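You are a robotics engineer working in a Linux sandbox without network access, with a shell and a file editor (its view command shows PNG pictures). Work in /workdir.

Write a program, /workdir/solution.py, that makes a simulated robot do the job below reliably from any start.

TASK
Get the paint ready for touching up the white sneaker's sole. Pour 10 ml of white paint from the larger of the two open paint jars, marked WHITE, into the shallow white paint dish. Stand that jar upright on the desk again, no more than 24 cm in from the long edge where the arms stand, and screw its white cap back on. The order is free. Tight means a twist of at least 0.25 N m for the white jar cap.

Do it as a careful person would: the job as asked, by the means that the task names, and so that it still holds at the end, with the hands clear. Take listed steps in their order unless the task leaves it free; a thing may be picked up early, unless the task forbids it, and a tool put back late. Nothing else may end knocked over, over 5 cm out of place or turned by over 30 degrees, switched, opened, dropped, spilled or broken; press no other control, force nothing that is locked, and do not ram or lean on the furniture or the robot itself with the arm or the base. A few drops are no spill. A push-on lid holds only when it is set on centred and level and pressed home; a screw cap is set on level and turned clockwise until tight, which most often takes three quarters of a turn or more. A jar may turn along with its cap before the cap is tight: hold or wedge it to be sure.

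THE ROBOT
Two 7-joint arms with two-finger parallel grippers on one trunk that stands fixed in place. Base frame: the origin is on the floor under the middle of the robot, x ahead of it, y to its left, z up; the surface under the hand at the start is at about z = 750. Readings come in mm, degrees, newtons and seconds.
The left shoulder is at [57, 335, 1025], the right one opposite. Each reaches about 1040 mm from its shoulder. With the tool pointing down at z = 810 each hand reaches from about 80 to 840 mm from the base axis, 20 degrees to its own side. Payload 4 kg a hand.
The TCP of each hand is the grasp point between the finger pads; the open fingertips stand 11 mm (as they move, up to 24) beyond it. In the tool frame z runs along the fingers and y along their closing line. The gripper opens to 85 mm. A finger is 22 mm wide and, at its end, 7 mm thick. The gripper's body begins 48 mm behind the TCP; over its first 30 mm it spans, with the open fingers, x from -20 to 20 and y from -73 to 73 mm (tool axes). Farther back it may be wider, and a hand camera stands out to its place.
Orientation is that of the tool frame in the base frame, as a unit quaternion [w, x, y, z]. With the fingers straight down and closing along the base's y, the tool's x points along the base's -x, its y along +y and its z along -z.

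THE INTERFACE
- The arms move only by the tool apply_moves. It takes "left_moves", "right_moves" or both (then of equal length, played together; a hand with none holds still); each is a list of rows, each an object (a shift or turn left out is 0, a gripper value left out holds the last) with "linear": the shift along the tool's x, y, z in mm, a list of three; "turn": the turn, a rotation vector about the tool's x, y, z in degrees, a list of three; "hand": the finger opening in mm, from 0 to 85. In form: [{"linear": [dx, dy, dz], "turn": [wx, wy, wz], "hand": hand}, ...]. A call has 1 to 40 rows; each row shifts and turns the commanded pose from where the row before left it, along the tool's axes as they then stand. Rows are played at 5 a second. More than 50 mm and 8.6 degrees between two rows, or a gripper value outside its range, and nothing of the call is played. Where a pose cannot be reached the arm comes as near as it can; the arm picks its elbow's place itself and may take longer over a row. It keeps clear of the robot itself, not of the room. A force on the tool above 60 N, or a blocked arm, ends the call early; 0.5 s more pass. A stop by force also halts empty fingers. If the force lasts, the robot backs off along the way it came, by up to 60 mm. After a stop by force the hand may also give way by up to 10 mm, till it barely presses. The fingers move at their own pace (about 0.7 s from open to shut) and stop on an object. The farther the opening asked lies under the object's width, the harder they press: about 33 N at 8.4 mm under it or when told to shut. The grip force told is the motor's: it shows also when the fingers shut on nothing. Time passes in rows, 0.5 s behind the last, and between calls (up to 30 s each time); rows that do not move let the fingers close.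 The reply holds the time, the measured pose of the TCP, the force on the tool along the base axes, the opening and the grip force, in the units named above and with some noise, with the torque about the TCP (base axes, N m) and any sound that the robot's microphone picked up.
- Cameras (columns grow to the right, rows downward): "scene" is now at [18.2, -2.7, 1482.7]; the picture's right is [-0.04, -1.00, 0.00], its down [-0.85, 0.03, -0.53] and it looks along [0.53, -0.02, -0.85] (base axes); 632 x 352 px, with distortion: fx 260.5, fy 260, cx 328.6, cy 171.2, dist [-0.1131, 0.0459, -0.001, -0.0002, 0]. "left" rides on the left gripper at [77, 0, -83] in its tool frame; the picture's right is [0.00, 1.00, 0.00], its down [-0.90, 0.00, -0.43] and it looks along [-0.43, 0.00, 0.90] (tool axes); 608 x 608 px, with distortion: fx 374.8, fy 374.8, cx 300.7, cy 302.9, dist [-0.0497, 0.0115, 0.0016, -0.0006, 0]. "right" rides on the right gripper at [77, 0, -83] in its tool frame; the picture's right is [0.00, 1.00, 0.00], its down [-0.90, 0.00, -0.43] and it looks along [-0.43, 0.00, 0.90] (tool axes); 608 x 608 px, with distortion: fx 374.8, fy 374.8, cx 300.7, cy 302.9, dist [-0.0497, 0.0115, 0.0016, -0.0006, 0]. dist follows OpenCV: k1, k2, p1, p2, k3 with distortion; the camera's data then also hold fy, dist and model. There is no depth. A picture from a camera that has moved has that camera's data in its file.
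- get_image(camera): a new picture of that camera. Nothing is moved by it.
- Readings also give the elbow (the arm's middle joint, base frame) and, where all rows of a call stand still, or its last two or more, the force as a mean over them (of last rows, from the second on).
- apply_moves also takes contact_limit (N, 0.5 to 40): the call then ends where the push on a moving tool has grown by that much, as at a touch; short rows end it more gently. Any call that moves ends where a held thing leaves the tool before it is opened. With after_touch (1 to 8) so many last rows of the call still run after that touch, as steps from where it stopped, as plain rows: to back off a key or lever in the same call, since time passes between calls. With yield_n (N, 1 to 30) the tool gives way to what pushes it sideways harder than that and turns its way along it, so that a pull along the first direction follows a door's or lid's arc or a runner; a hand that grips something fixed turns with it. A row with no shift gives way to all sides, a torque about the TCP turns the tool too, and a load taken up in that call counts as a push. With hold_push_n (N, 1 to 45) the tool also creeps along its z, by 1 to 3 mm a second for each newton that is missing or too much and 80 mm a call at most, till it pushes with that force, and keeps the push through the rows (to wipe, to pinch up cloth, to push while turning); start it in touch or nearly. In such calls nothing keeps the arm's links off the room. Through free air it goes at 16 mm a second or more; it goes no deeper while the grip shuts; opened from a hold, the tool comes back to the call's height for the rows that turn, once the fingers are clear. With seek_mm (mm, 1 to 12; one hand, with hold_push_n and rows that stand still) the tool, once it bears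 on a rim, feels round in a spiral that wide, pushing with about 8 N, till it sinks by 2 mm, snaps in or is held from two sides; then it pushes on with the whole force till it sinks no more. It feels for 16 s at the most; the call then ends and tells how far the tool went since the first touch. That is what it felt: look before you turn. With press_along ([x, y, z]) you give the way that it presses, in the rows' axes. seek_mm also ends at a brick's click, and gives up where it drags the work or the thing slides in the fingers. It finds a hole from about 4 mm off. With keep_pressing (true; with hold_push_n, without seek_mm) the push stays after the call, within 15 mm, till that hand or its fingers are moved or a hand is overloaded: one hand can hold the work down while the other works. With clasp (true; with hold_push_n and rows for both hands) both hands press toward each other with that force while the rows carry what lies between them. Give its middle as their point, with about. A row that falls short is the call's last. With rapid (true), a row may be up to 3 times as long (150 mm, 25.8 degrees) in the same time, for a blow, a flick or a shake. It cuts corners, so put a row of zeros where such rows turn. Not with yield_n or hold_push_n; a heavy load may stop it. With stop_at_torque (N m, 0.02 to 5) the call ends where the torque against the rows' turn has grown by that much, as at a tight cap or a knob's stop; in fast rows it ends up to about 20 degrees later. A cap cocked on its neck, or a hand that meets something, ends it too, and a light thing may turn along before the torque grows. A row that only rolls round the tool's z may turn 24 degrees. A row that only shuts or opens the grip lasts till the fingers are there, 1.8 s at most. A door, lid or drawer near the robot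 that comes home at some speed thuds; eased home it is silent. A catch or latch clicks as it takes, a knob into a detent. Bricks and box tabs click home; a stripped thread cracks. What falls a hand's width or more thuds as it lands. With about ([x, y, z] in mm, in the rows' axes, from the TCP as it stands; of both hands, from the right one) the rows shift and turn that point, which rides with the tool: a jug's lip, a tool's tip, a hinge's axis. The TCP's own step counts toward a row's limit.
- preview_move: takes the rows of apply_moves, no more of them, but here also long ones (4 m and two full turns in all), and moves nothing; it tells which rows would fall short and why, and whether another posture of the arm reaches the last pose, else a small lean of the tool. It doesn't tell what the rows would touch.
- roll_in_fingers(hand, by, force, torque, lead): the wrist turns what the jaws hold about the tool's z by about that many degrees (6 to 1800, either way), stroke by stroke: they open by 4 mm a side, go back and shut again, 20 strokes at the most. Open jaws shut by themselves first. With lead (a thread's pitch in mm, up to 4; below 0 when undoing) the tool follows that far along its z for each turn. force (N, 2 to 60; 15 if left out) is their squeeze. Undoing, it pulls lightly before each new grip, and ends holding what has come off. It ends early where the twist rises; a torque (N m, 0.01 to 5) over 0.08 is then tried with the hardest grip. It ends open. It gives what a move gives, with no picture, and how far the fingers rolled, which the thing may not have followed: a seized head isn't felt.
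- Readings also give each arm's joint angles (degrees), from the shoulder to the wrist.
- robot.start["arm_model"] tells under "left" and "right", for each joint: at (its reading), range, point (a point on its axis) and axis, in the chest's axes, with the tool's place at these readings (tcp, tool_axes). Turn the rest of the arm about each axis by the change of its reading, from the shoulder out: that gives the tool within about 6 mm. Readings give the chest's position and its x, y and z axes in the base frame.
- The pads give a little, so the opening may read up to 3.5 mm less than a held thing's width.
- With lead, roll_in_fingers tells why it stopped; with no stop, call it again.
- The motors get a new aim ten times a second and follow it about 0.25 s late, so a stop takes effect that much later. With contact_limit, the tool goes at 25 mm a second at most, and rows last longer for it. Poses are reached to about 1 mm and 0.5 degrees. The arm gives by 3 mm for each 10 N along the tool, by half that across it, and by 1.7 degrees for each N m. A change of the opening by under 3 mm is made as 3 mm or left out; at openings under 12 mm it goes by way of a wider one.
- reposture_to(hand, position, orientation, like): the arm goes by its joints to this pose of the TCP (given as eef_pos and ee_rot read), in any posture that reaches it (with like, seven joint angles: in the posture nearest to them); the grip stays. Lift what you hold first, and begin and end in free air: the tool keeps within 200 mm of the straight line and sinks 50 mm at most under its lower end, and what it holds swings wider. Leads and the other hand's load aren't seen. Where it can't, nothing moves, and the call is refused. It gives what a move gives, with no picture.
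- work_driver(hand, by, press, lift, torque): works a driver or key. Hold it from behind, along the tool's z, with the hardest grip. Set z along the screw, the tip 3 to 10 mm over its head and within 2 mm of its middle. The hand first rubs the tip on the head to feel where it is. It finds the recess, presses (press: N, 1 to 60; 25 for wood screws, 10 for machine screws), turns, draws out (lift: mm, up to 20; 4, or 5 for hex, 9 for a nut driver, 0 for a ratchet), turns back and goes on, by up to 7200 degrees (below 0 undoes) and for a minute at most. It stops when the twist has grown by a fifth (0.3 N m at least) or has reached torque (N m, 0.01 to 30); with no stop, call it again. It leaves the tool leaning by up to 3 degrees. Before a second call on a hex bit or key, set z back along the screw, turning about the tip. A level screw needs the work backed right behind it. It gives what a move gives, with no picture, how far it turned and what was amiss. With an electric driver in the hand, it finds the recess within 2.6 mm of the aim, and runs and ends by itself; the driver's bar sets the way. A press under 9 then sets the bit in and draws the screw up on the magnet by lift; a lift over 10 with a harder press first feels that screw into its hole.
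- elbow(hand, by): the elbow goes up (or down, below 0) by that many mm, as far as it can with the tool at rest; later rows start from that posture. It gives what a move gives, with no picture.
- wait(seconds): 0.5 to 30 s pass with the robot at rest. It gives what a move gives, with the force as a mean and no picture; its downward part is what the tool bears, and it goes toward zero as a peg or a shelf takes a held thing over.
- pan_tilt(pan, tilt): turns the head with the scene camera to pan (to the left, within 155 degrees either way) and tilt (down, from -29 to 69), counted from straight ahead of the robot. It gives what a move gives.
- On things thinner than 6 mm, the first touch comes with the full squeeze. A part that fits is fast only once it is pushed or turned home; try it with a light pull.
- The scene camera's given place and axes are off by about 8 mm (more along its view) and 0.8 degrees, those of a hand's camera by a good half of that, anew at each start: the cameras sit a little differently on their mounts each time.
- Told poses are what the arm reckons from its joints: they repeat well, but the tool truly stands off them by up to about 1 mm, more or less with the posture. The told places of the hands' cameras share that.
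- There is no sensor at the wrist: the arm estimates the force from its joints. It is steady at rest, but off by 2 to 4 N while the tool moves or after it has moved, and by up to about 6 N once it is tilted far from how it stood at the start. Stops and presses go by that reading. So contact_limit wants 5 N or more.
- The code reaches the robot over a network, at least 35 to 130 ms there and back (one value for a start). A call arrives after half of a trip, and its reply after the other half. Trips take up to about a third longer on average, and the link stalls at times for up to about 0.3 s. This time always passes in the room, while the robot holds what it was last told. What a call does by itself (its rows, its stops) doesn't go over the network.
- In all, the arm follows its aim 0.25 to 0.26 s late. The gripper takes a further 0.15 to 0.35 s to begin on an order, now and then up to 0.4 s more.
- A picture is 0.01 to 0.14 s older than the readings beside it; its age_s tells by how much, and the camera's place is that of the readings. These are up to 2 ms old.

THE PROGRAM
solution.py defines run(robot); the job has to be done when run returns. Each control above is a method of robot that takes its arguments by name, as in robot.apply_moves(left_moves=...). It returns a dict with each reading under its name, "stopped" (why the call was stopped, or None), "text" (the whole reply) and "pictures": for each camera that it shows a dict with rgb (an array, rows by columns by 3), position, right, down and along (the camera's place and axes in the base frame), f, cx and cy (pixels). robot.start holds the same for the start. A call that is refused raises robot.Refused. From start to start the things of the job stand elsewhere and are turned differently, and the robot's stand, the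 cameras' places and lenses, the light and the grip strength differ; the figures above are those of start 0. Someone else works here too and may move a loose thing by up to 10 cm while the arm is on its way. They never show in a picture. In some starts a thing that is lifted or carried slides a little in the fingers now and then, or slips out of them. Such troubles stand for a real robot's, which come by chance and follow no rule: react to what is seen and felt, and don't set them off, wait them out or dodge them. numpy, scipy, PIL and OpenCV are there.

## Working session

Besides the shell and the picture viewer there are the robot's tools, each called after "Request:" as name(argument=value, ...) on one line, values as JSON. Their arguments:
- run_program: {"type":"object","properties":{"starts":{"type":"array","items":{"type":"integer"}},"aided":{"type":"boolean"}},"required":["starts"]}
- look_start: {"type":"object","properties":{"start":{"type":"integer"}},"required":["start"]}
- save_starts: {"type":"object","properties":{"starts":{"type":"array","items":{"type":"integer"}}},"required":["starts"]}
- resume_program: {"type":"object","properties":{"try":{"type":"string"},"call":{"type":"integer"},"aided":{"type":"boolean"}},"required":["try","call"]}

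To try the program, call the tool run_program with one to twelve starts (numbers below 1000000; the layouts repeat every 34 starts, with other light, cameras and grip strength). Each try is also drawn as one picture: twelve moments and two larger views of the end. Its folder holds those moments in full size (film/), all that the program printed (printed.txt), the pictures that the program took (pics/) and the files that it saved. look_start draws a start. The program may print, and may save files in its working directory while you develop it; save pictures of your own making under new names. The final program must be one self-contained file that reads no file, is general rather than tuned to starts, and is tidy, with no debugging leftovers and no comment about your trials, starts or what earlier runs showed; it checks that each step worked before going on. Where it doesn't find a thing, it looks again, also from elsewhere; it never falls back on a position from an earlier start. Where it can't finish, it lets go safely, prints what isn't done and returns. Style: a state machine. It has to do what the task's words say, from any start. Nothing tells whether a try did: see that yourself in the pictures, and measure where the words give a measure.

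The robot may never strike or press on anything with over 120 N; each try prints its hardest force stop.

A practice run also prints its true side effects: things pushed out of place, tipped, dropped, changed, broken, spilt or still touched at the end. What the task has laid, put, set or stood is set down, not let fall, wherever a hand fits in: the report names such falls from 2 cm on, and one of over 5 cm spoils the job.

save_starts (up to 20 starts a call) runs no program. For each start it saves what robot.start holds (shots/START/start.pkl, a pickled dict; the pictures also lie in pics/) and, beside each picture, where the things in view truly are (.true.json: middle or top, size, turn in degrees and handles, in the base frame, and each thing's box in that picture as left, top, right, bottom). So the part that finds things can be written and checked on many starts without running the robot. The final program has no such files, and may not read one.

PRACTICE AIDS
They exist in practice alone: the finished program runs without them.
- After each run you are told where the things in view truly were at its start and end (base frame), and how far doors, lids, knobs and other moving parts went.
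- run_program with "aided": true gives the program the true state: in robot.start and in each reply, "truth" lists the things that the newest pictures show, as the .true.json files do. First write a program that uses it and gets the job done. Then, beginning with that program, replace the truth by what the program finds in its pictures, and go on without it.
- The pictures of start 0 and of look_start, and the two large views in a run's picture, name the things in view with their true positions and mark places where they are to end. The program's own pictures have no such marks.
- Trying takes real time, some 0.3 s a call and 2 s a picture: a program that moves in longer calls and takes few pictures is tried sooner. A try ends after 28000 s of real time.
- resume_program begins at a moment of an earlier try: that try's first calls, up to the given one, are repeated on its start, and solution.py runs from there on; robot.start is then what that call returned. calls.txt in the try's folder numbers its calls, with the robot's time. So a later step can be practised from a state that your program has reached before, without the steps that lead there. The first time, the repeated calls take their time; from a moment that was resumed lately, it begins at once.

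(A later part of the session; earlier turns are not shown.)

Request:
run_program(starts=[0,12,24,33,8,32], aided=true)

```text
start 0: the program ran to its end; ended at 253 s after 185 calls; force stops 0; side effects: none; picture: runs/010_start0/film.png
truly, at the start (base frame, mm): white paint jar middle [301.0, 43.0, 771.0], turned -163.0 degrees; white paint dish middle [396.0, -76.0, 764.0], turned -131.0 degrees; bare desk edge top [380.0, -25.0, 750.0], turned 180.0 degrees; black jar cap middle [536.0, 272.0, 789.0], turned -90.0 degrees; yellow jar cap middle [534.0, 196.0, 789.0], turned -90.0 degrees; black paint jar middle [536.0, 272.0, 771.0], turned -90.0 degrees; red jar cap middle [597.0, 216.0, 789.0], turned -90.0 degrees; yellow paint jar middle [534.0, 196.0, 771.0], turned -90.0 degrees; red paint jar middle [597.0, 216.0, 771.0], turned -90.0 degrees; white jar cap middle [380.0, 180.0, 756.0], turned 180.0 degrees; green jar cap middle [660.0, 228.0, 789.0], turned -90.0 degrees; rinsing cup middle [546.0, -213.0, 793.0], turned 180.0 degrees; yellow paint brush middle [534.0, -369.0, 837.0], turned -178.0 degrees; red paint brush middle [534.0, -382.0, 838.0], turned 179.0 degrees; green paint jar middle [660.0, 228.0, 771.0], turned -90.0 degrees; wax dauber middle [542.0, -292.0, 785.0], turned 180.0 degrees
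truly, at the end (base frame, mm): white paint jar middle [408.0, 30.0, 771.0], turned 141.0 degrees; white paint dish middle [397.0, -75.0, 764.0], turned -132.0 degrees; bare desk edge top [380.0, -25.0, 750.0], turned 180.0 degrees; white jar cap middle [408.0, 30.0, 791.0], turned 90.0 degrees; rinsing cup middle [546.0, -213.0, 793.0], turned 180.0 degrees; wax dauber middle [542.0, -292.0, 785.0], turned 180.0 degrees; folded cleaning cloth middle [605.0, 60.0, 753.0], its own corners [[667.0, 130.0, 751.0], [660.0, 130.0, 753.0], [661.0, 126.0, 754.0], [665.0, 123.0, 756.0]], 27% lying open; middle desk drawer middle [359.0, -25.0, 633.0], slid to 0.0 (shut 0.0, open 220.0); small spray bottle middle [580.0, 620.0, 862.0], turned -150.0 degrees; yellow paint brush middle [534.0, -369.0, 837.0], turned -178.0 degrees; yellow jar cap middle [534.0, 196.0, 789.0], turned -90.0 degrees; sponge middle [570.0, 480.0, 766.0]; red paint brush middle [534.0, -382.0, 838.0], turned 179.0 degrees; yellow paint jar middle [534.0, 196.0, 771.0], turned -90.0 degrees; black jar cap middle [536.0, 272.0, 789.0], turned -90.0 degrees; brush pot middle [555.0, -375.0, 800.0], turned 180.0 degrees
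truly, parts that move: left desk drawer slides from 0 (shut) to 220 (open) mm: 0 at the start, 0 to 0 on the way, 0 at the end; middle desk drawer slides from 0 (shut) to 220 (open) mm: 0 at the start, 0 to 0 on the way, 0 at the end; kitchen scale tare button slides from 0 (shut) to 2 (open) mm: -0 at the start, -0 to -0 on the way, -0 at the end; eyelets drawer slides from 0 (shut) to 120 (open) mm: 0 at the start, 0 to 0 on the way, 0 at the end; chalk drawer slides from 0 (shut) to 120 (open) mm: 0 at the start, 0 to 0 on the way, 0 at the end; spare caps drawer slides from 0 (shut) to 120 (open) mm: 0 at the start, 0 to 0 on the way, 0 at the end; erasers drawer slides from 0 (shut) to 120 (open) mm: 0 at the start, 0 to 0 on the way, 0 at the end; heel pads drawer slides from 0 (shut) to 120 (open) mm: 0 at the start, 0 to 0 on the way, 0 at the end
36, 68, -10, 39, 10, 74, 119] 
238.3 apply r n1 [ 641.  -701.2  791.5] 90.2 90.1 w 70.5 32.1 F [1.1, 0.2, 0.3] T [0.05, 0.35, 0.1] J [-36, 67, -10, 39, 10, 74, 119] 
239.3 apply r n2 [ 639.6 -700.6  802.1] 90.2 90.0 w 70.5 32.6 F [0.7, 1.8, -0.4] T [-0.15, 0.31, 0.04] J [-36, 66, -10, 39, 10, 75, 119] 
pic 69 helddish [('paint jar', [408.0, 30.0, 771.0], 0), ('paint dish', [640.0, -700.0, 793.0], 0)]
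246.2 apply r n31 [398.1 -75.5 784.6] 44.8 90.4 w 70.5 32.7 F [1.1, 0.7, -1.7] T [-0.04, 0.05, -0.01] J [44, 38, 11, 110, -12, 34, 19] 
247.0 apply r n1 [395.9 -75.9 781.3] 44.8 89.5 w 70.5 32.7 F [1.6, 0.0, -2.0] T [0.1, 0.2, 0.03] J [44, 37, 10, 112, -12, 32, 19] 
249.0 apply r n6 [396.1 -75.4 773.7] 45.3 90.2 w 70.5 32.3 F [2.1, 1.1, -0.9] T [-0.1, 0.29, 0.01] J [44, 39, 10, 111, -12, 32, 19] stopped in row 6 (right hand): the force on the tool changed by as much as was asked; the commanded pose now lies on the row's line, as far along as the tool got
250.2 apply r n1 [396.1 -75.4 773.7] 45.3 90.2 w 84.8 0.2 F [2.3, 1.1, -1.7] T [-0.07, 0.29, 0.01] J [44, 39, 10, 111, -12, 32, 19] 
251.2 apply r n2 [395.8 -76.  843. ] 44.8 89.7 w 84.8 0.1 F [3.6, 1.1, -1.6] T [-0.15, 0.54, 0.0] J [45, 30, 12, 109, -9, 42, 17] 
pic 70 putdish [('paint jar', [408.0, 30.0, 771.0], 0), ('paint dish', [397.0, -75.0, 764.0], 0), ('jar cap', [408.0, 30.0, 791.0], 0)]
252.6 apply r n3 [395.9 -76.  949.7] 44.7 89.9 w 84.8 0.1 F [-0.6, 0.6, -1.5] T [0.07, -0.14, -0.01] J [47, 21, 13, 100, -5, 60, 13]

start 12: the program ran to its end; ended at 46 s after 28 calls; force stops 0; side effects: paint dish was pushed out of place; picture: runs/010_start12/film.png
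truly, at the start (base frame, mm): white paint jar middle [359.0, -1.0, 771.0], turned -92.0 degrees; white paint dish middle [488.0, -207.0, 764.0], turned -120.0 degrees; bare desk edge top [380.0, -125.0, 750.0], turned 180.0 degrees; yellow jar cap middle [534.0, 96.0, 789.0], turned -90.0 degrees; black jar cap middle [536.0, 172.0, 789.0], turned -90.0 degrees; yellow paint brush middle [534.0, -469.0, 837.0], turned -178.0 degrees; red paint brush middle [534.0, -482.0, 838.0], turned 179.0 degrees; yellow paint jar middle [534.0, 96.0, 771.0], turned -90.0 degrees; red jar cap middle [597.0, 116.0, 789.0], turned -90.0 degrees; white jar cap middle [380.0, 80.0, 756.0], turned 180.0 degrees; rinsing cup middle [546.0, -313.0, 793.0], turned 180.0 degrees; black paint jar middle [536.0, 172.0, 771.0], turned -90.0 degrees; wax dauber middle [542.0, -392.0, 785.0], turned 180.0 degrees; red paint jar middle [597.0, 116.0, 771.0], turned -90.0 degrees; green jar cap middle [660.0, 128.0, 789.0], turned -90.0 degrees; brush pot middle [555.0, -475.0, 800.0], turned 180.0 degrees
truly, at the end (base frame, mm): white paint jar middle [359.0, -1.0, 771.0], turned -92.0 degrees; white paint dish middle [395.0, -369.0, 764.0], turned 142.0 degrees; bare desk edge top [380.0, -125.0, 750.0], turned 180.0 degrees; wax dauber middle [542.0, -392.0, 785.0], turned 180.0 degrees; brush pot middle [555.0, -475.0, 800.0], turned 180.0 degrees; rinsing cup middle [546.0, -313.0, 793.0], turned 180.0 degrees; open wax tin middle [640.0, -445.0, 760.0], turned 180.0 degrees; right desk drawer middle [359.0, -685.0, 633.0], slid to 0.0 (shut 0.0, open 220.0); small spray bottle middle [580.0, 520.0, 862.0], turned -150.0 degrees; brown sneaker middle [679.0, -585.0, 801.0],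 turned -176.0 degrees; lid middle [580.0, 670.0, 960.0], turned 180.0 degrees; middle desk drawer middle [359.0, -125.0, 633.0], slid to 0.0 (shut 0.0, open 220.0); water bottle middle [580.0, 670.0, 856.0], turned 180.0 degrees; sponge middle [570.0, 380.0, 766.0]; grey insole middle [732.0, -327.0, 752.0], turned 3.0 degrees; stained rag middle [774.0, -408.0, 759.0], its own corners [[827.0, -475.0, 753.0], [764.0, -490.0, 751.0], [688.0, -364.0, 751.0], [790.0, -364.0, 754.0]], 67% lying open
truly, parts that move: left desk drawer slides from 0 (shut) to 220 (open) mm: 0 at the start, 0 to 0 on the way, 0 at the end; middle desk drawer slides from 0 (shut) to 220 (open) mm: 0 at the start, 0 to 0 on the way, 0 at the end; right desk drawer slides from 0 (shut) to 220 (open) mm: 0 at the start, 0 to 0 on the way, 0 at the end; kitchen scale tare button slides from 0 (shut) to 2 (open) mm: -0 at the start, -0 to -0 on the way, -0 at the end
41.4 apply r n1 [ 487.7 -207.1  772.1] 164.7 109.9 w 69.9 32.4 F [-0.5, 0.0, 0.7] T [-0.01, 0.05, 0.06] J [35, 38, 14, 124, 44, 6, 97] 
pic 10 gripdish [('paint jar', [359.0, -1.0, 771.0], 0), ('paint dish', [489.0, -207.0, 765.0], 0), ('jar cap', [380.0, 80.0, 756.0], 0)]
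42.3 apply r n1 [ 488.7 -206.6  783.2] 164.7 109.9 w 69.9 32.8 F [-1.0, 1.5, 1.2] T [-0.19, -0.01, -0.03] J [33, 36, 12, 123, 44, 8, 98] 
pic 11 helddish [('paint jar', [359.0, -1.0, 771.0], 0), ('paint dish', [490.0, -207.0, 776.0], 0)]
45.7 apply r n33 [ 390.4 -450.6  784.3] 90.6 110.2 w 44.5 2.3 F [1.0, 1.3, 0.5] T [-0.26, 0.23, 0.1] J [16, 36, 26, 129, 20, 17, 77] stopped in row 14 (right hand): the held thing left the tool; the commanded pose is now the measured one
Traceback (most recent call last):
  File "solution.py", line 331, in run
    try: run2(robot)
         ~~~~^^^^^^^
  File "solution.py", line 386, in run2
    right.move(*plan.route(up, gate, DISH, [(JAR, top(JAR)), (CAP, cap)]), on.shifted([-165, 0, 14]), on.shifted(14 * UP), step=30.); pic('overscale')
    ~~~~~~~~~~^^^^^^^^^^^^^^^^^^^^^^^^^^^^^^^^^^^^^^^^^^^^^^^^^^^^^^^^^^^^^^^^^^^^^^^^^^^^^^^^^^^^^^^^^^^^^^^^^^^^^^^^^^^^^^^^^^^^^^
  File "solution.py", line 186, in move
    stopped = self.push(*poses, **pace)
  File "solution.py", line 179, in push
    stopped = self.play(list(part), **options)
  File "solution.py", line 153, in play
    raise Dropped(f'the {lost.name} left the fingers')
<run_path>.Dropped: the dish left the fingers

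start 24: the program ran to its end; ended at 59 s after 35 calls; force stops 0; side effects: paint dish was pushed out of place; picture: runs/010_start24/film.png
truly, at the start (base frame, mm): white paint jar middle [397.0, -214.0, 771.0], turned -77.0 degrees; white paint dish middle [271.0, -41.0, 764.0], turned 95.0 degrees; bare desk edge top [330.0, -125.0, 750.0], turned 180.0 degrees; yellow jar cap middle [484.0, 96.0, 789.0], turned -90.0 degrees; black jar cap middle [486.0, 172.0, 789.0], turned -90.0 degrees; red jar cap middle [547.0, 116.0, 789.0], turned -90.0 degrees; yellow paint jar middle [484.0, 96.0, 771.0], turned -90.0 degrees; yellow paint brush middle [484.0, -469.0, 837.0], turned -178.0 degrees; red paint brush middle [484.0, -482.0, 838.0], turned 179.0 degrees; black paint jar middle [486.0, 172.0, 771.0], turned -90.0 degrees; red paint jar middle [547.0, 116.0, 771.0], turned -90.0 degrees; green jar cap middle [610.0, 128.0, 789.0], turned -90.0 degrees; rinsing cup middle [496.0, -313.0, 793.0], turned 180.0 degrees; white jar cap middle [330.0, 80.0, 756.0], turned 180.0 degrees; wax dauber middle [492.0, -392.0, 785.0], turned 180.0 degrees; green paint jar middle [610.0, 128.0, 771.0], turned -90.0 degrees
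truly, at the end (base frame, mm): white paint jar middle [397.0, -214.0, 771.0], turned -77.0 degrees; white paint dish middle [590.0, -799.0, 782.0], turned 13.0 degrees; bare desk edge top [330.0, -125.0, 750.0], turned 180.0 degrees; kitchen scale middle [590.0, -800.0, 759.0], turned -90.0 degrees; kitchen scale tare button middle [504.0, -855.0, 769.0], slid to -0.0 (shut 0.0, open 2.0); white shoelace middle [595.0, -955.0, 752.0]; brown sneaker middle [629.0, -585.0, 801.0], turned -176.0 degrees; small spray bottle middle [530.0, 520.0, 862.0], turned -150.0 degrees; eyelets drawer middle [875.0, -769.0, 832.0], slid to 0.0 (shut 0.0, open 120.0); spares chest middle [880.0, -835.0, 845.0], turned 180.0 degrees; chalk drawer middle [875.0, -769.0, 770.0], slid to 0.0 (shut 0.0, open 120.0); water bottle middle [530.0, 670.0, 856.0], turned 180.0 degrees; sponge middle [520.0, 380.0, 766.0]; heel pads drawer middle [875.0, -902.0, 770.0], slid to 0.0 (shut 0.0, open 120.0); red paint brush middle [484.0, -482.0, 838.0], turned 179.0 degrees; wax tin lid middle [824.0, -600.0, 754.0], turned -90.0 degrees
truly, parts that move: left desk drawer slides from 0 (shut) to 220 (open) mm: 0 at the start, 0 to 0 on the way, 0 at the end; middle desk drawer slides from 0 (shut) to 220 (open) mm: 0 at the start, 0 to 0 on the way, 0 at the end; kitchen scale tare button slides from 0 (shut) to 2 (open) mm: -0 at the start, -0 to -0 on the way, -0 at the end; right desk drawer slides from 0 (shut) to 220 (open) mm: 0 at the start, 0 to 0 on the way, 0 at the end; eyelets drawer slides from 0 (shut) to 120 (open) mm: 0 at the start, 0 to 0 on the way, 0 at the end; chalk drawer slides from 0 (shut) to 120 (open) mm: 0 at the start, 0 to 0 on the way, 0 at the end; heel pads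 drawer slides from 0 (shut) to 120 (open) mm: 0 at the start, 0 to 0 on the way, 0 at the end
32, -0.01] J [-36, 72, 26, 29, -25, 81, -42] stopped in row 6 (right hand): the force on the tool changed by as much as was asked; the commanded pose now lies on the row's line, as far along as the tool got
55.1 apply r n1 [ 589.6 -800.1  790.6] -90.2 89.9 w 85.2 0.1 F [0.0, -1.1, 0.2] T [0.27, 0.24, -0.24] J [-36, 72, 26, 29, -25, 81, -42] 
56.5 apply r n2 [ 590.2 -799.4  860.8] -90.2 89.9 w 85.2 0.0 F [-0.1, -1.3, -1.0] T [0.42, 0.05, 0.0] J [-37, 70, 26, 21, -24, 91, -44] 
pic 13 putdish [('paint jar', [397.0, -214.0, 771.0], 0), ('paint dish', [590.0, -799.0, 782.0], 0)]
58.6 apply r n6 [ 588.5 -798.7  927.9] -90.2 89.9 w 85.2 0.0 F [-1.4, -2.1, 0.6] T [0.28, -0.22, 0.02] J [-41, 72, 25, 2, -25, 106, -48] 
Traceback (most recent call last):
  File "solution.py", line 331, in run
    try: run2(robot)
         ~~~~^^^^^^^
  File "solution.py", line 388, in run2
    right.travel(Pose(top(DISH) + [-40, 20, 110], -105., 80.)); pic('tare')
    ~~~~~~~~~~~~^^^^^^^^^^^^^^^^^^^^^^^^^^^^^^^^^^^^^^^^^^^^^^
  File "solution.py", line 208, in travel
    self.move(here.at_height(max(TRAVEL, here.at[2])),
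    ~~~~~~~~~^^^^^^^^^^^^^^^^^^^^^^^^^^^^^^^^^^^^^^^^^
  File "solution.py", line 191, in move
    raise Trouble(f'the {self.side} hand did not arrive ({stopped or "out of reach"})')
<run_path>.Trouble: the right hand did not arrive (out of reach)

start 33: the program ran to its end; ended at 188 s after 135 calls; force stops 1, the hardest at 64 N; side effects: spilled 9 ml or g; paint dish was pushed out of place; jar white/cap is still touched; something was spilt; picture: runs/010_start33/film.png
truly, at the start (base frame, mm): white paint jar middle [279.0, -71.0, 771.0], turned 156.0 degrees; white paint dish middle [284.0, -182.0, 764.0], turned 100.0 degrees; bare desk edge top [380.0, -25.0, 750.0], turned -180.0 degrees; red paint brush middle [535.0, -382.0, 838.0], turned 179.0 degrees; yellow paint brush middle [534.0, -369.0, 837.0], turned -178.0 degrees; brush pot middle [555.0, -375.0, 800.0], turned 180.0 degrees; wax dauber middle [542.0, -292.0, 785.0], turned -180.0 degrees; rinsing cup middle [546.0, -213.0, 793.0], turned 180.0 degrees; open wax tin middle [640.0, -345.0, 760.0], turned 180.0 degrees; brown sneaker middle [680.0, -485.0, 801.0], turned -176.0 degrees; yellow jar cap middle [534.0, 196.0, 789.0], turned -90.0 degrees; yellow paint jar middle [534.0, 196.0, 771.0], turned -90.0 degrees; white jar cap middle [380.0, 180.0, 756.0], turned -180.0 degrees; red jar cap middle [597.0, 216.0, 789.0], turned -90.0 degrees; black jar cap middle [536.0, 272.0, 789.0], turned -90.0 degrees; folded cleaning cloth middle [605.0, 60.0, 753.0], its own corners [[667.0, 130.0, 751.0], [660.0, 131.0, 753.0], [661.0, 127.0, 754.0], [665.0, 123.0, 756.0]], 27% lying open
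truly, at the end (base frame, mm): white paint jar middle [411.0, -40.0, 771.0], turned 105.0 degrees; white paint dish middle [685.0, -676.0, 782.0], turned -167.0 degrees; bare desk edge top [380.0, -25.0, 750.0], turned -180.0 degrees; white jar cap middle [389.0, -29.0, 857.0], turned 176.0 degrees; middle desk drawer middle [359.0, -25.0, 633.0], slid to 0.0 (shut 0.0, open 220.0); folded cleaning cloth middle [605.0, 60.0, 753.0], its own corners [[667.0, 130.0, 751.0], [660.0, 131.0, 753.0], [661.0, 127.0, 754.0], [665.0, 123.0, 756.0]], 27% lying open; rinsing cup middle [546.0, -213.0, 793.0], turned 180.0 degrees; yellow paint jar middle [534.0, 196.0, 771.0], turned -90.0 degrees; yellow jar cap middle [534.0, 196.0, 789.0], turned -90.0 degrees; wax dauber middle [542.0, -292.0, 785.0], turned -180.0 degrees; red paint jar middle [597.0, 216.0, 771.0], turned -90.0 degrees; red jar cap middle [597.0, 216.0, 789.0], turned -90.0 degrees; black paint jar middle [536.0, 272.0, 771.0], turned -90.0 degrees; black jar cap middle [536.0, 272.0, 789.0], turned -90.0 degrees; green paint jar middle [660.0, 228.0, 771.0], turned -90.0 degrees; green jar cap middle [660.0, 228.0, 789.0], turned -90.0 degrees
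truly, parts that move: small spray bottle trigger turns from 0 (shut) to 20 (open) degrees: -0 at the start, -0 to -0 on the way, -0 at the end; left desk drawer slides from 0 (shut) to 220 (open) mm: 0 at the start, 0 to 0 on the way, 0 at the end; middle desk drawer slides from 0 (shut) to 220 (open) mm: 0 at the start, 0 to 0 on the way, 0 at the end; kitchen scale tare button slides from 0 (shut) to 2 (open) mm: -0 at the start, -0 to -0 on the way, -0 at the end; chalk drawer slides from 0 (shut) to 120 (open) mm: 0 at the start, 0 to 0 on the way, 0 at the end; erasers drawer slides from 0 (shut) to 120 (open) mm: 0 at the start, 0 to 0 on the way, 0 at the end; heel pads drawer slides from 0 (shut) to 120 (open) mm: 0 at the start, 0 to 0 on the way, 0 at the end; wedges drawer slides from 0 (shut) to 120 (open) mm: 0 at the start, 0 to 0 on the way, 0 at the end
 -0.28] J [-50, 106, -63, 128, -15, -7, 134] 
pic 58 lefthold [('paint jar', [411.0, -40.0, 771.0], 0), ('paint dish', [685.0, -676.0, 782.0], 0), ('jar cap', [389.0, -29.0, 858.0], 1)]
185.6 apply l n6 [407.9 -23.3 775.2] -79.9 17.6 w 70.4 0.1 F [-0.1, 7.2, 13.8] T [1.71, 0.46, -0.07] J [-37, 109, -68, 126, -14, -18, 130] 
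186.4 apply l n1 [407.7 -24.5 776.1] -80.3 16.9 w 70.4 0.1 F [0.5, 13.0, 30.9] T [3.56, 0.94, -0.48] J [-37, 109, -68, 125, -14, -17, 130] 
187.7 apply l n1 [407.6 -28.1 775.4] -80.3 19.5 w 70.4 0.1 F [1.0, -1.6, -0.1] T [0.22, 0.17, -0.14] J [-35, 106, -68, 126, -15, -19, 128] stopped in row 1 (left hand): the force on the tool passed its limit at 64 N (the readings are from after the stop); the commanded pose is now the measured one
Traceback (most recent call last):
  File "solution.py", line 331, in run
    try: run2(robot)
         ~~~~^^^^^^^
  File "solution.py", line 421, in run2
    left.push(hold, step=12.); left.settle(hold); left.grip(0); pic('lefthold', 'left'); pic('jarwithcap')
                               ~~~~~~~~~~~^^^^^^
  File "solution.py", line 199, in settle
    self.move(goal)
    ~~~~~~~~~^^^^^^
  File "solution.py", line 191, in move
    raise Trouble(f'the {self.side} hand did not arrive ({stopped or "out of reach"})')
<run_path>.Trouble: the left hand did not arrive (stopped in row 1 (left hand): the force on the tool passed its limit at 64 N (the readings are from after the stop); the commanded pose is now the measured one)

start 8: the program ran to its end; ended at 264 s after 193 calls; force stops 0; side effects: none; picture: runs/010_start8/film.png
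truly, at the start (base frame, mm): white paint jar middle [408.0, -10.0, 771.0], turned -148.0 degrees; white paint dish middle [382.0, -356.0, 764.0], turned -14.0 degrees; bare desk edge top [330.0, -75.0, 750.0], turned -180.0 degrees; red paint brush middle [485.0, -432.0, 838.0], turned 179.0 degrees; yellow paint brush middle [484.0, -419.0, 837.0], turned -178.0 degrees; yellow jar cap middle [484.0, 146.0, 789.0], turned -90.0 degrees; brush pot middle [505.0, -425.0, 800.0], turned 180.0 degrees; red jar cap middle [547.0, 166.0, 789.0], turned -90.0 degrees; yellow paint jar middle [484.0, 146.0, 771.0], turned -90.0 degrees; black jar cap middle [486.0, 222.0, 789.0], turned -90.0 degrees; wax dauber middle [492.0, -342.0, 785.0], turned -180.0 degrees; red paint jar middle [547.0, 166.0, 771.0], turned -90.0 degrees; green jar cap middle [610.0, 178.0, 789.0], turned -90.0 degrees; black paint jar middle [486.0, 222.0, 771.0], turned -90.0 degrees; white jar cap middle [330.0, 130.0, 756.0], turned -180.0 degrees; rinsing cup middle [496.0, -263.0, 793.0], turned 180.0 degrees
truly, at the end (base frame, mm): white paint jar middle [359.0, -41.0, 771.0], turned 119.0 degrees; white paint dish middle [414.0, -396.0, 764.0], turned -15.0 degrees; bare desk edge top [330.0, -75.0, 750.0], turned -180.0 degrees; red paint brush middle [485.0, -432.0, 838.0], turned 179.0 degrees; yellow paint brush middle [484.0, -419.0, 837.0], turned -178.0 degrees; brush pot middle [505.0, -425.0, 800.0], turned 180.0 degrees; wax dauber middle [492.0, -342.0, 785.0], turned -180.0 degrees; rinsing cup middle [496.0, -263.0, 793.0], turned 180.0 degrees; open wax tin middle [590.0, -395.0, 760.0], turned 180.0 degrees; small spray bottle middle [530.0, 570.0, 862.0], turned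 -150.0 degrees; brown sneaker middle [630.0, -535.0, 801.0], turned -176.0 degrees; sponge middle [520.0, 430.0, 766.0]; grey insole middle [682.0, -277.0, 752.0], turned 3.0 degrees; water bottle middle [530.0, 720.0, 856.0], turned -180.0 degrees; stained rag middle [724.0, -358.0, 759.0], its own corners [[777.0, -424.0, 753.0], [714.0, -440.0, 751.0], [638.0, -314.0, 751.0], [740.0, -314.0, 754.0]], 67% lying open; black jar cap middle [486.0, 222.0, 789.0], turned -90.0 degrees
truly, parts that move: left desk drawer slides from 0 (shut) to 220 (open) mm: 0 at the start, 0 to 0 on the way, 0 at the end; middle desk drawer slides from 0 (shut) to 220 (open) mm: 0 at the start, 0 to 0 on the way, 0 at the end; kitchen scale tare button slides from 0 (shut) to 2 (open) mm: -0 at the start, -0 to -0 on the way, -0 at the end; right desk drawer slides from 0 (shut) to 220 (open) mm: 0 at the start, 0 to 0 on the way, 0 at the end; eyelets drawer slides from 0 (shut) to 120 (open) mm: 0 at the start, 0 to 0 on the way, 0 at the end; chalk drawer slides from 0 (shut) to 120 (open) mm: 0 at the start, 0 to 0 on the way, 0 at the end; spare caps drawer slides from 0 (shut) to 120 (open) mm: 0 at the start, 0 to 0 on the way, 0 at the end; heel pads drawer slides from 0 (shut) to 120 (open) mm: 0 at the start, 0 to 0 on the way, 0 at the end
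, 58, -9, 66, 33, 50, 101] 
249.8 apply r n1 [ 590.9 -748.8  789.5] 90.4 110.2 w 71.5 29.8 F [0.7, 0.5, 1.1] T [-0.1, 0.23, -0.16] J [-35, 58, -9, 66, 33, 50, 101] 
250.8 apply r n2 [ 591.1 -749.2  802.5] 89.8 110.2 w 71.5 30.3 F [1.1, 1.6, -0.7] T [-0.42, 0.22, -0.37] J [-35, 57, -9, 66, 33, 52, 101] 
pic 71 helddish [('paint jar', [359.0, -41.0, 771.0], 0), ('paint dish', [592.0, -750.0, 795.0], 0)]
256.6 apply r n26 [ 412.7 -396.6  784.5] 149.9 109.8 w 71.5 29.7 F [0.9, 0.5, -0.3] T [-0.15, 0.0, -0.06] J [33, 40, 52, 142, 68, -24, 86] 
257.4 apply r n1 [ 412.5 -395.7  779.6] 150.0 110.3 w 71.5 29.6 F [2.5, 1.2, 1.2] T [-0.08, 0.29, -0.03] J [34, 41, 53, 142, 65, -26, 88] 
259.3 apply r n5 [ 412.7 -395.8  771.9] 149.8 110.0 w 71.5 29.4 F [0.4, 0.9, 1.7] T [-0.03, 0.01, 0.04] J [34, 43, 52, 142, 64, -27, 88] stopped in row 5 (right hand): the force on the tool changed by as much as was asked; the commanded pose now lies on the row's line, as far along as the tool got
260.4 apply r n1 [ 412.7 -395.8  771.9] 149.8 110.0 w 84.8 0.0 F [0.6, 0.8, 1.0] T [-0.04, 0.03, 0.04] J [34, 43, 52, 142, 64, -27, 88] 
262.2 apply r n2 [ 413.3 -396.2  841.9] 150.0 109.7 w 84.8 0.1 F [1.0, 1.1, -0.5] T [-0.25, 0.16, -0.16] J [35, 25, 50, 139, 115, -13, 42] 
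pic 72 putdish [('paint jar', [359.0, -41.0, 771.0], 0), ('paint dish', [414.0, -396.0, 764.0], 0)]
263.6 apply r n3 [ 412.1 -395.9  949.8] 150.0 109.7 w 84.8 0.0 F [1.8, 1.2, 0.3] T [-0.11, 0.22, -0.22] J [74, 22, 99, 129, 148, -38, 14]

start 32: the program ran to its end; ended at 244 s after 187 calls; force stops 0; side effects: none; picture: runs/010_start32/film.png
truly, at the start (base frame, mm): white paint jar middle [456.0, -119.0, 771.0], turned 23.0 degrees; white paint dish middle [260.0, -171.0, 764.0], turned -172.0 degrees; bare desk edge top [330.0, -25.0, 750.0], turned 180.0 degrees; red paint brush middle [484.0, -382.0, 838.0], turned 179.0 degrees; yellow paint brush middle [484.0, -369.0, 837.0], turned -178.0 degrees; yellow jar cap middle [484.0, 196.0, 789.0], turned -90.0 degrees; white jar cap middle [330.0, 180.0, 756.0], turned 180.0 degrees; brush pot middle [505.0, -375.0, 800.0], turned 180.0 degrees; wax dauber middle [492.0, -292.0, 785.0], turned 180.0 degrees; rinsing cup middle [496.0, -213.0, 793.0], turned 180.0 degrees; yellow paint jar middle [484.0, 196.0, 771.0], turned -90.0 degrees; folded cleaning cloth middle [555.0, 60.0, 753.0], its own corners [[617.0, 130.0, 751.0], [610.0, 130.0, 753.0], [611.0, 126.0, 754.0], [615.0, 123.0, 756.0]], 27% lying open; red jar cap middle [547.0, 216.0, 789.0], turned -90.0 degrees; black jar cap middle [486.0, 272.0, 789.0], turned -90.0 degrees; open wax tin middle [590.0, -345.0, 760.0], turned 180.0 degrees; red paint jar middle [547.0, 216.0, 771.0], turned -90.0 degrees
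truly, at the end (base frame, mm): white paint jar middle [357.0, -40.0, 771.0], turned -51.0 degrees; white paint dish middle [261.0, -171.0, 764.0], turned -173.0 degrees; bare desk edge top [330.0, -25.0, 750.0], turned 180.0 degrees; white jar cap middle [357.0, -40.0, 791.0], turned 145.0 degrees; rinsing cup middle [496.0, -213.0, 793.0], turned 180.0 degrees; small spray bottle middle [530.0, 620.0, 862.0], turned -150.0 degrees; wax dauber middle [492.0, -292.0, 785.0], turned 180.0 degrees; sponge middle [520.0, 480.0, 766.0]; yellow paint brush middle [484.0, -369.0, 837.0], turned -178.0 degrees; red paint brush middle [484.0, -382.0, 838.0], turned 179.0 degrees; black jar cap middle [486.0, 272.0, 789.0], turned -90.0 degrees; middle desk drawer middle [309.0, -25.0, 633.0], slid to 0.0 (shut 0.0, open 220.0); brush pot middle [505.0, -375.0, 800.0], turned 180.0 degrees; black paint jar middle [486.0, 272.0, 771.0], turned -90.0 degrees; left desk drawer middle [309.0, 535.0, 633.0], slid to 0.0 (shut 0.0, open 220.0); shoe brush middle [630.0, 500.0, 767.0], turned -175.0 degrees
truly, parts that move: left desk drawer slides from 0 (shut) to 220 (open) mm: 0 at the start, 0 to 0 on the way, 0 at the end; middle desk drawer slides from 0 (shut) to 220 (open) mm: 0 at the start, 0 to 0 on the way, 0 at the end; kitchen scale tare button slides from 0 (shut) to 2 (open) mm: -0 at the start, -0 to -0 on the way, -0 at the end; chalk drawer slides from 0 (shut) to 120 (open) mm: 0 at the start, 0 to 0 on the way, 0 at the end; eyelets drawer slides from 0 (shut) to 120 (open) mm: 0 at the start, 0 to 0 on the way, 0 at the end; spare caps drawer slides from 0 (shut) to 120 (open) mm: 0 at the start, 0 to 0 on the way, 0 at the end; heel pads drawer slides from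 0 (shut) to 120 (open) mm: 0 at the start, 0 to 0 on the way, 0 at the end; erasers drawer slides from 0 (shut) to 120 (open) mm: 0 at the start, 0 to 0 on the way, 0 at the end
pply r n1 [ 591.3 -699.2  790.6] -89.6 99.8 w 71.3 39.5 F [1.5, 2.1, -1.4] T [-0.33, 0.27, -0.01] J [-26, 68, 41, 45, -45, 84, -34] 
231.1 apply r n2 [ 591.1 -699.3  802.4] -90.1 99.9 w 71.3 39.9 F [1.2, 1.8, -2.7] T [-0.37, 0.26, 0.04] J [-26, 68, 41, 45, -44, 85, -35] 
pic 69 helddish [('paint jar', [357.0, -40.0, 771.0], 0), ('paint dish', [591.0, -700.0, 794.0], 0)]
238.0 apply r n31 [ 259.8 -170.2  786.7] -0.1 99.9 w 71.3 39.5 F [-0.3, 0.9, -1.8] T [-0.08, -0.02, 0.14] J [48, 30, 22, 134, -32, 30, 1] 
238.8 apply r n1 [ 258.8 -171.8  780.7] 0.5 100.6 w 71.3 39.3 F [-0.3, 1.6, -1.5] T [-0.28, 0.01, 0.12] J [47, 31, 21, 134, -33, 30, 2] 
240.6 apply r n6 [ 260.2 -170.7  772.3] -0.1 100.0 w 71.3 40.0 F [-1.2, 0.7, 0.3] T [-0.11, -0.09, 0.13] J [46, 33, 19, 134, -34, 28, 3] stopped in row 6 (right hand): the force on the tool changed by as much as was asked; the commanded pose now lies on the row's line, as far along as the tool got
241.8 apply r n1 [ 260.2 -170.7  772.4] -0.1 100.0 w 85.3 0.1 F [-1.3, 0.9, -0.3] T [-0.12, -0.09, 0.13] J [46, 33, 19, 134, -34, 28, 3] 
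242.8 apply r n2 [ 260.3 -170.9  842. ] -0.1 99.8 w 85.3 0.1 F [-0.8, 1.0, -0.8] T [-0.27, -0.05, 0.12] J [54, 21, 28, 131, -22, 41, -9] 
pic 70 putdish [('paint jar', [357.0, -40.0, 771.0], 0), ('paint dish', [261.0, -171.0, 764.0], 0), ('jar cap', [357.0, -40.0, 791.0], 0)]
244.2 apply r n3 [ 260.7 -171.3  950.3] -0.2 99.6 w 85.3 0.0 F [0.1, 1.9, -2.9] T [-0.53, 0.08, -0.04] J [60, 6, 31, 121, -9, 62, -24]
```

```bash
cd /workdir/runs; sed -n '/heldcap/,/capped/p' 010_start0/printed.txt | sed -e 's/; the commanded.*//' -e "s/\[('paint jar.*('jar cap'/cap/" -e 's/| time:.*//' -e 's/ time: .*//' | cut -c1-260 | grep -v '^left_\|^right_\|^time' | head -70
```

```text
pic 56 heldcap cap, [381.0, 180.0, 826.0], 1)]
166.2 apply r n4 [387.4  41.6 877.1] -25.0 89.8 w 43.2 32.4 F [1.8, -0.1, -2.2] T [0.09, 0.27, -0.02] J [47, 35, -3, 91, 2, 54, -76] 
pic 57 jarwithcap cap, [388.0, 42.0, 859.0], 0)]
169.5 apply l n12 [397.6 113.7 783.6] -80.0 14.9 w 70.5 0.0 F [-2.6, -2.3, -0.5] T [-0.03, 0.06, 0.35] J [-59, 98, -56, 127, -23, 8, 143] 
pic 58 lefthold cap, [388.0, 42.0, 859.0], 0)]
171.6 apply l n7 [406.2  46.3 775.5] -80.2 17.6 w 70.5 0.1 F [-4.3, 6.0, 15.3] T [1.66, 0.59, 0.17] J [-49, 104, -63, 127, -23, -7, 140] 
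172.3 apply l n1 [406.6  45.6 776.1] -80.0 17.2 w 70.5 0.1 F [-4.3, 10.7, 29.2] T [2.93, 0.93, 0.14] J [-49, 104, -63, 127, -23, -7, 140] 
173.1 apply l n1 [406.6  45.4 775.5] -80.0 17.5 w 70.5 0.0 F [-3.1, 18.0, 46.9] T [4.88, 1.5, -0.41] J [-49, 104, -63, 127, -23, -7, 140] 
175.0 apply l n1 [405.3  43.2 775.4] -80.6 17.5 w 40.8 33.0 F [-3.5, 13.7, 45.7] T [4.73, 1.32, -0.25] J [-48, 104, -63, 127, -23, -7, 140] 
pic 59 lefthold cap, [388.0, 42.0, 859.0], 0)]
pic 60 jarwithcap cap, [388.0, 42.0, 859.0], 0)]
176.6 apply r n4 [407.7  28.3 821.3] -25.1 89.8 w 43.2 32.5 F [-0.4, 0.1, 1.1] T [0.05, 0.07, 0.01] J [44, 40, -3, 93, 3, 47, -73] 
177.4 apply r n1 [408.1  29.6 821.9] -25.0 90.3 w 43.2 31.7 F [0.8, -0.5, 1.6] T [0.2, 0.15, -0.02] J [44, 40, -3, 92, 2, 47, -73] 
178.2 apply r n1 [408.2  29.7 822.2] -25.0 90.2 w 43.2 32.8 F [0.7, -0.5, 1.6] T [0.19, 0.14, -0.02] J [44, 40, -3, 92, 2, 47, -73] 
pic 61 above cap, [409.0, 30.0, 804.0], 1)]
181.1 apply r n11 [408.   28.1 809.6] -25.0 89.9 w 43.2 33.0 F [2.7, -0.6, 2.0] T [0.07, 0.46, -0.13] J [44, 41, -3, 94, 2, 44, -73] stopped in row 11 (right hand): the force on the tool changed by as much as was asked (hand on the other arm)
pic 62 touch cap, [408.0, 29.0, 791.0], 0)]
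198.4 apply r n3 [407.6  30.1 809.8] -26.0 89.6 w 43.2 32.5 F [3.4, -6.4, 10.1] T [-0.25, 0.37, 0.18] J [45, 41, -1, 94, 2, 45, -74] 
pic 63 seek cap, [408.0, 30.0, 791.0], 0)]
202.1 apply r n9 [408.1  30.  809.5] -96.0 90.3 w 43.2 32.5 F [3.9, 0.4, 0.4] T [0.25, 0.44, -0.05] J [57, 42, 18, 95, -17, 46, -128] stopped in row 9 (right hand): the torque grew by the amount asked
TOTAL 69.98542734806631 [-3.2, -1.8, 0.3] [0.14, 0.01, 0.4]
pic 64 stroke cap, [408.0, 30.0, 791.0], 0)]
203.4 apply r n3 [407.8  29.7 809.5] -97.5 90.5 w 43.2 32.3 F [2.9, 0.0, 0.7] T [0.11, 0.33, 0.21] J [57, 42, 18, 95, -17, 46, -129] 
   L [-2.9, -1.0, -0.1] [-0.06, -0.07, 0.06]
204.6 apply r n3 [407.9  29.6 809.6] -99.9 90.7 w 43.2 32.6 F [2.7, -0.9, 0.6] T [0.26, 0.34, 0.12] J [58, 42, 19, 95, -18, 46, -130] 
   L [-2.6, -0.4, 0.1] [-0.11, -0.11, 0.06]
205.7 apply r n3 [407.9  29.7 809.7] -101.9 90.4 w 43.2 32.1 F [2.3, -0.7, 0.1] T [0.27, 0.31, 0.19] J [58, 42, 20, 95, -18, 46, -132] 
   L [-2.3, -0.6, 0.3] [-0.01, 0.06, 0.11]
206.9 apply r n3 [407.9  29.6 809.7] -104.0 90.5 w 43.2 32.1 F [2.2, -0.7, -0.2] T [0.2, 0.22, 0.15] J [58, 42, 20, 95, -19, 46, -134] 
   L [-2.8, -0.4, 0.4] [-0.1, 0.03, 0.33]
208.1 apply r n3 [407.9  29.6 809.6] -106.0 90.4 w 43.2 32.3 F [1.3, -0.1, -0.7] T [0.23, 0.09, 0.15] J [59, 42, 21, 95, -19, 46, -136] 
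   L [-3.1, -1.2, 0.3] [-0.15, -0.21, 0.28]
209.3 apply r n3 [407.8  29.6 809.6] -108.0 90.5 w 43.2 32.3 F [1.4, 0.2, -2.1] T [0.08, 0.17, 0.15] J [59, 42, 22, 95, -20, 46, -137] 
   L [-3.6, -1.3, 1.3] [-0.18, -0.1, 0.28]
210.5 apply r n3 [407.9  29.6 809.5] -109.8 90.5 w 43.2 32.7 F [2.2, 0.4, -1.3] T [0.0, 0.21, 0.19] J [59, 42, 22, 95, -20, 46, -138] 
   L [-3.1, -1.3, 0.7] [-0.12, -0.05, 0.27]
211.7 apply r n3 [408.   29.6 809.5] -111.8 90.5 w 43.2 32.2 F [2.5, 0.6, -0.9] T [-0.07, 0.3, 0.14] J [60, 42, 22, 95, -21, 47, -140] 
   L [-2.7, -0.9, 0.6] [-0.1, -0.07, 0.29]
212.8 apply r n3 [407.9  29.6 809.2] -113.9 90.6 w 43.2 32.6 F [1.9, 0.3, -0.3] T [0.0, 0.22, 0.14] J [60, 42, 23, 95, -22, 47, -142] 
   L [-3.0, -1.0, 0.5] [-0.11, -0.05, 0.16]
214.0 apply r n3 [407.9  29.6 809.2] -115.6 90.6 w 43.2 32.8 F [1.9, 0.6, -0.9] T [-0.03, 0.31, 0.14] J [60, 42, 23, 95, -22, 47, -143] 
   L [-2.9, -1.4, 0.7] [-0.11, -0.12, 0.04]
215.2 apply r n3 [407.8  29.5 809.2] -117.9 90.7 w 43.2 32.4 F [2.3, -0.2, -0.6] T [0.1, 0.45, 0.13] J [61, 42, 24, 95, -22, 47, -145] 
   L [-2.8, -1.5, 0.7] [-0.11, -0.21, -0.04]
216.4 apply r n3 [407.9  29.5 809.2] -119.9 90.7 w 43.2 32.7 F [2.6, 0.0, 0.1] T [0.0, 0.44, 0.06] J [61, 42, 24, 95, -23, 47, -146] 
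   L [-2.6, -1.6, 0.4] [-0.13, -0.18, 0.03]
217.6 apply r n1 [408.2  29.3 809.5] -119.9 90.7 w 64.5 0.0 F [2.2, -0.1, 0.7] T [-0.09, 0.1, 0.01] J [61, 42, 25, 95, -23, 47, -146] 
   L [-3.8, -1.0, 0.4] [0.06, -0.09, 0.14]
218.5 apply r n2 [407.6  30.5 889.8] -119.7 90.7 w 64.5 0.1 F [1.9, 1.3, 0.4] T [-0.14, 0.26, 0.02] J [63, 36, 28, 90, -19, 58, -150] 
pic 65 capped cap, [408.0, 30.0, 791.0], 1)]
```

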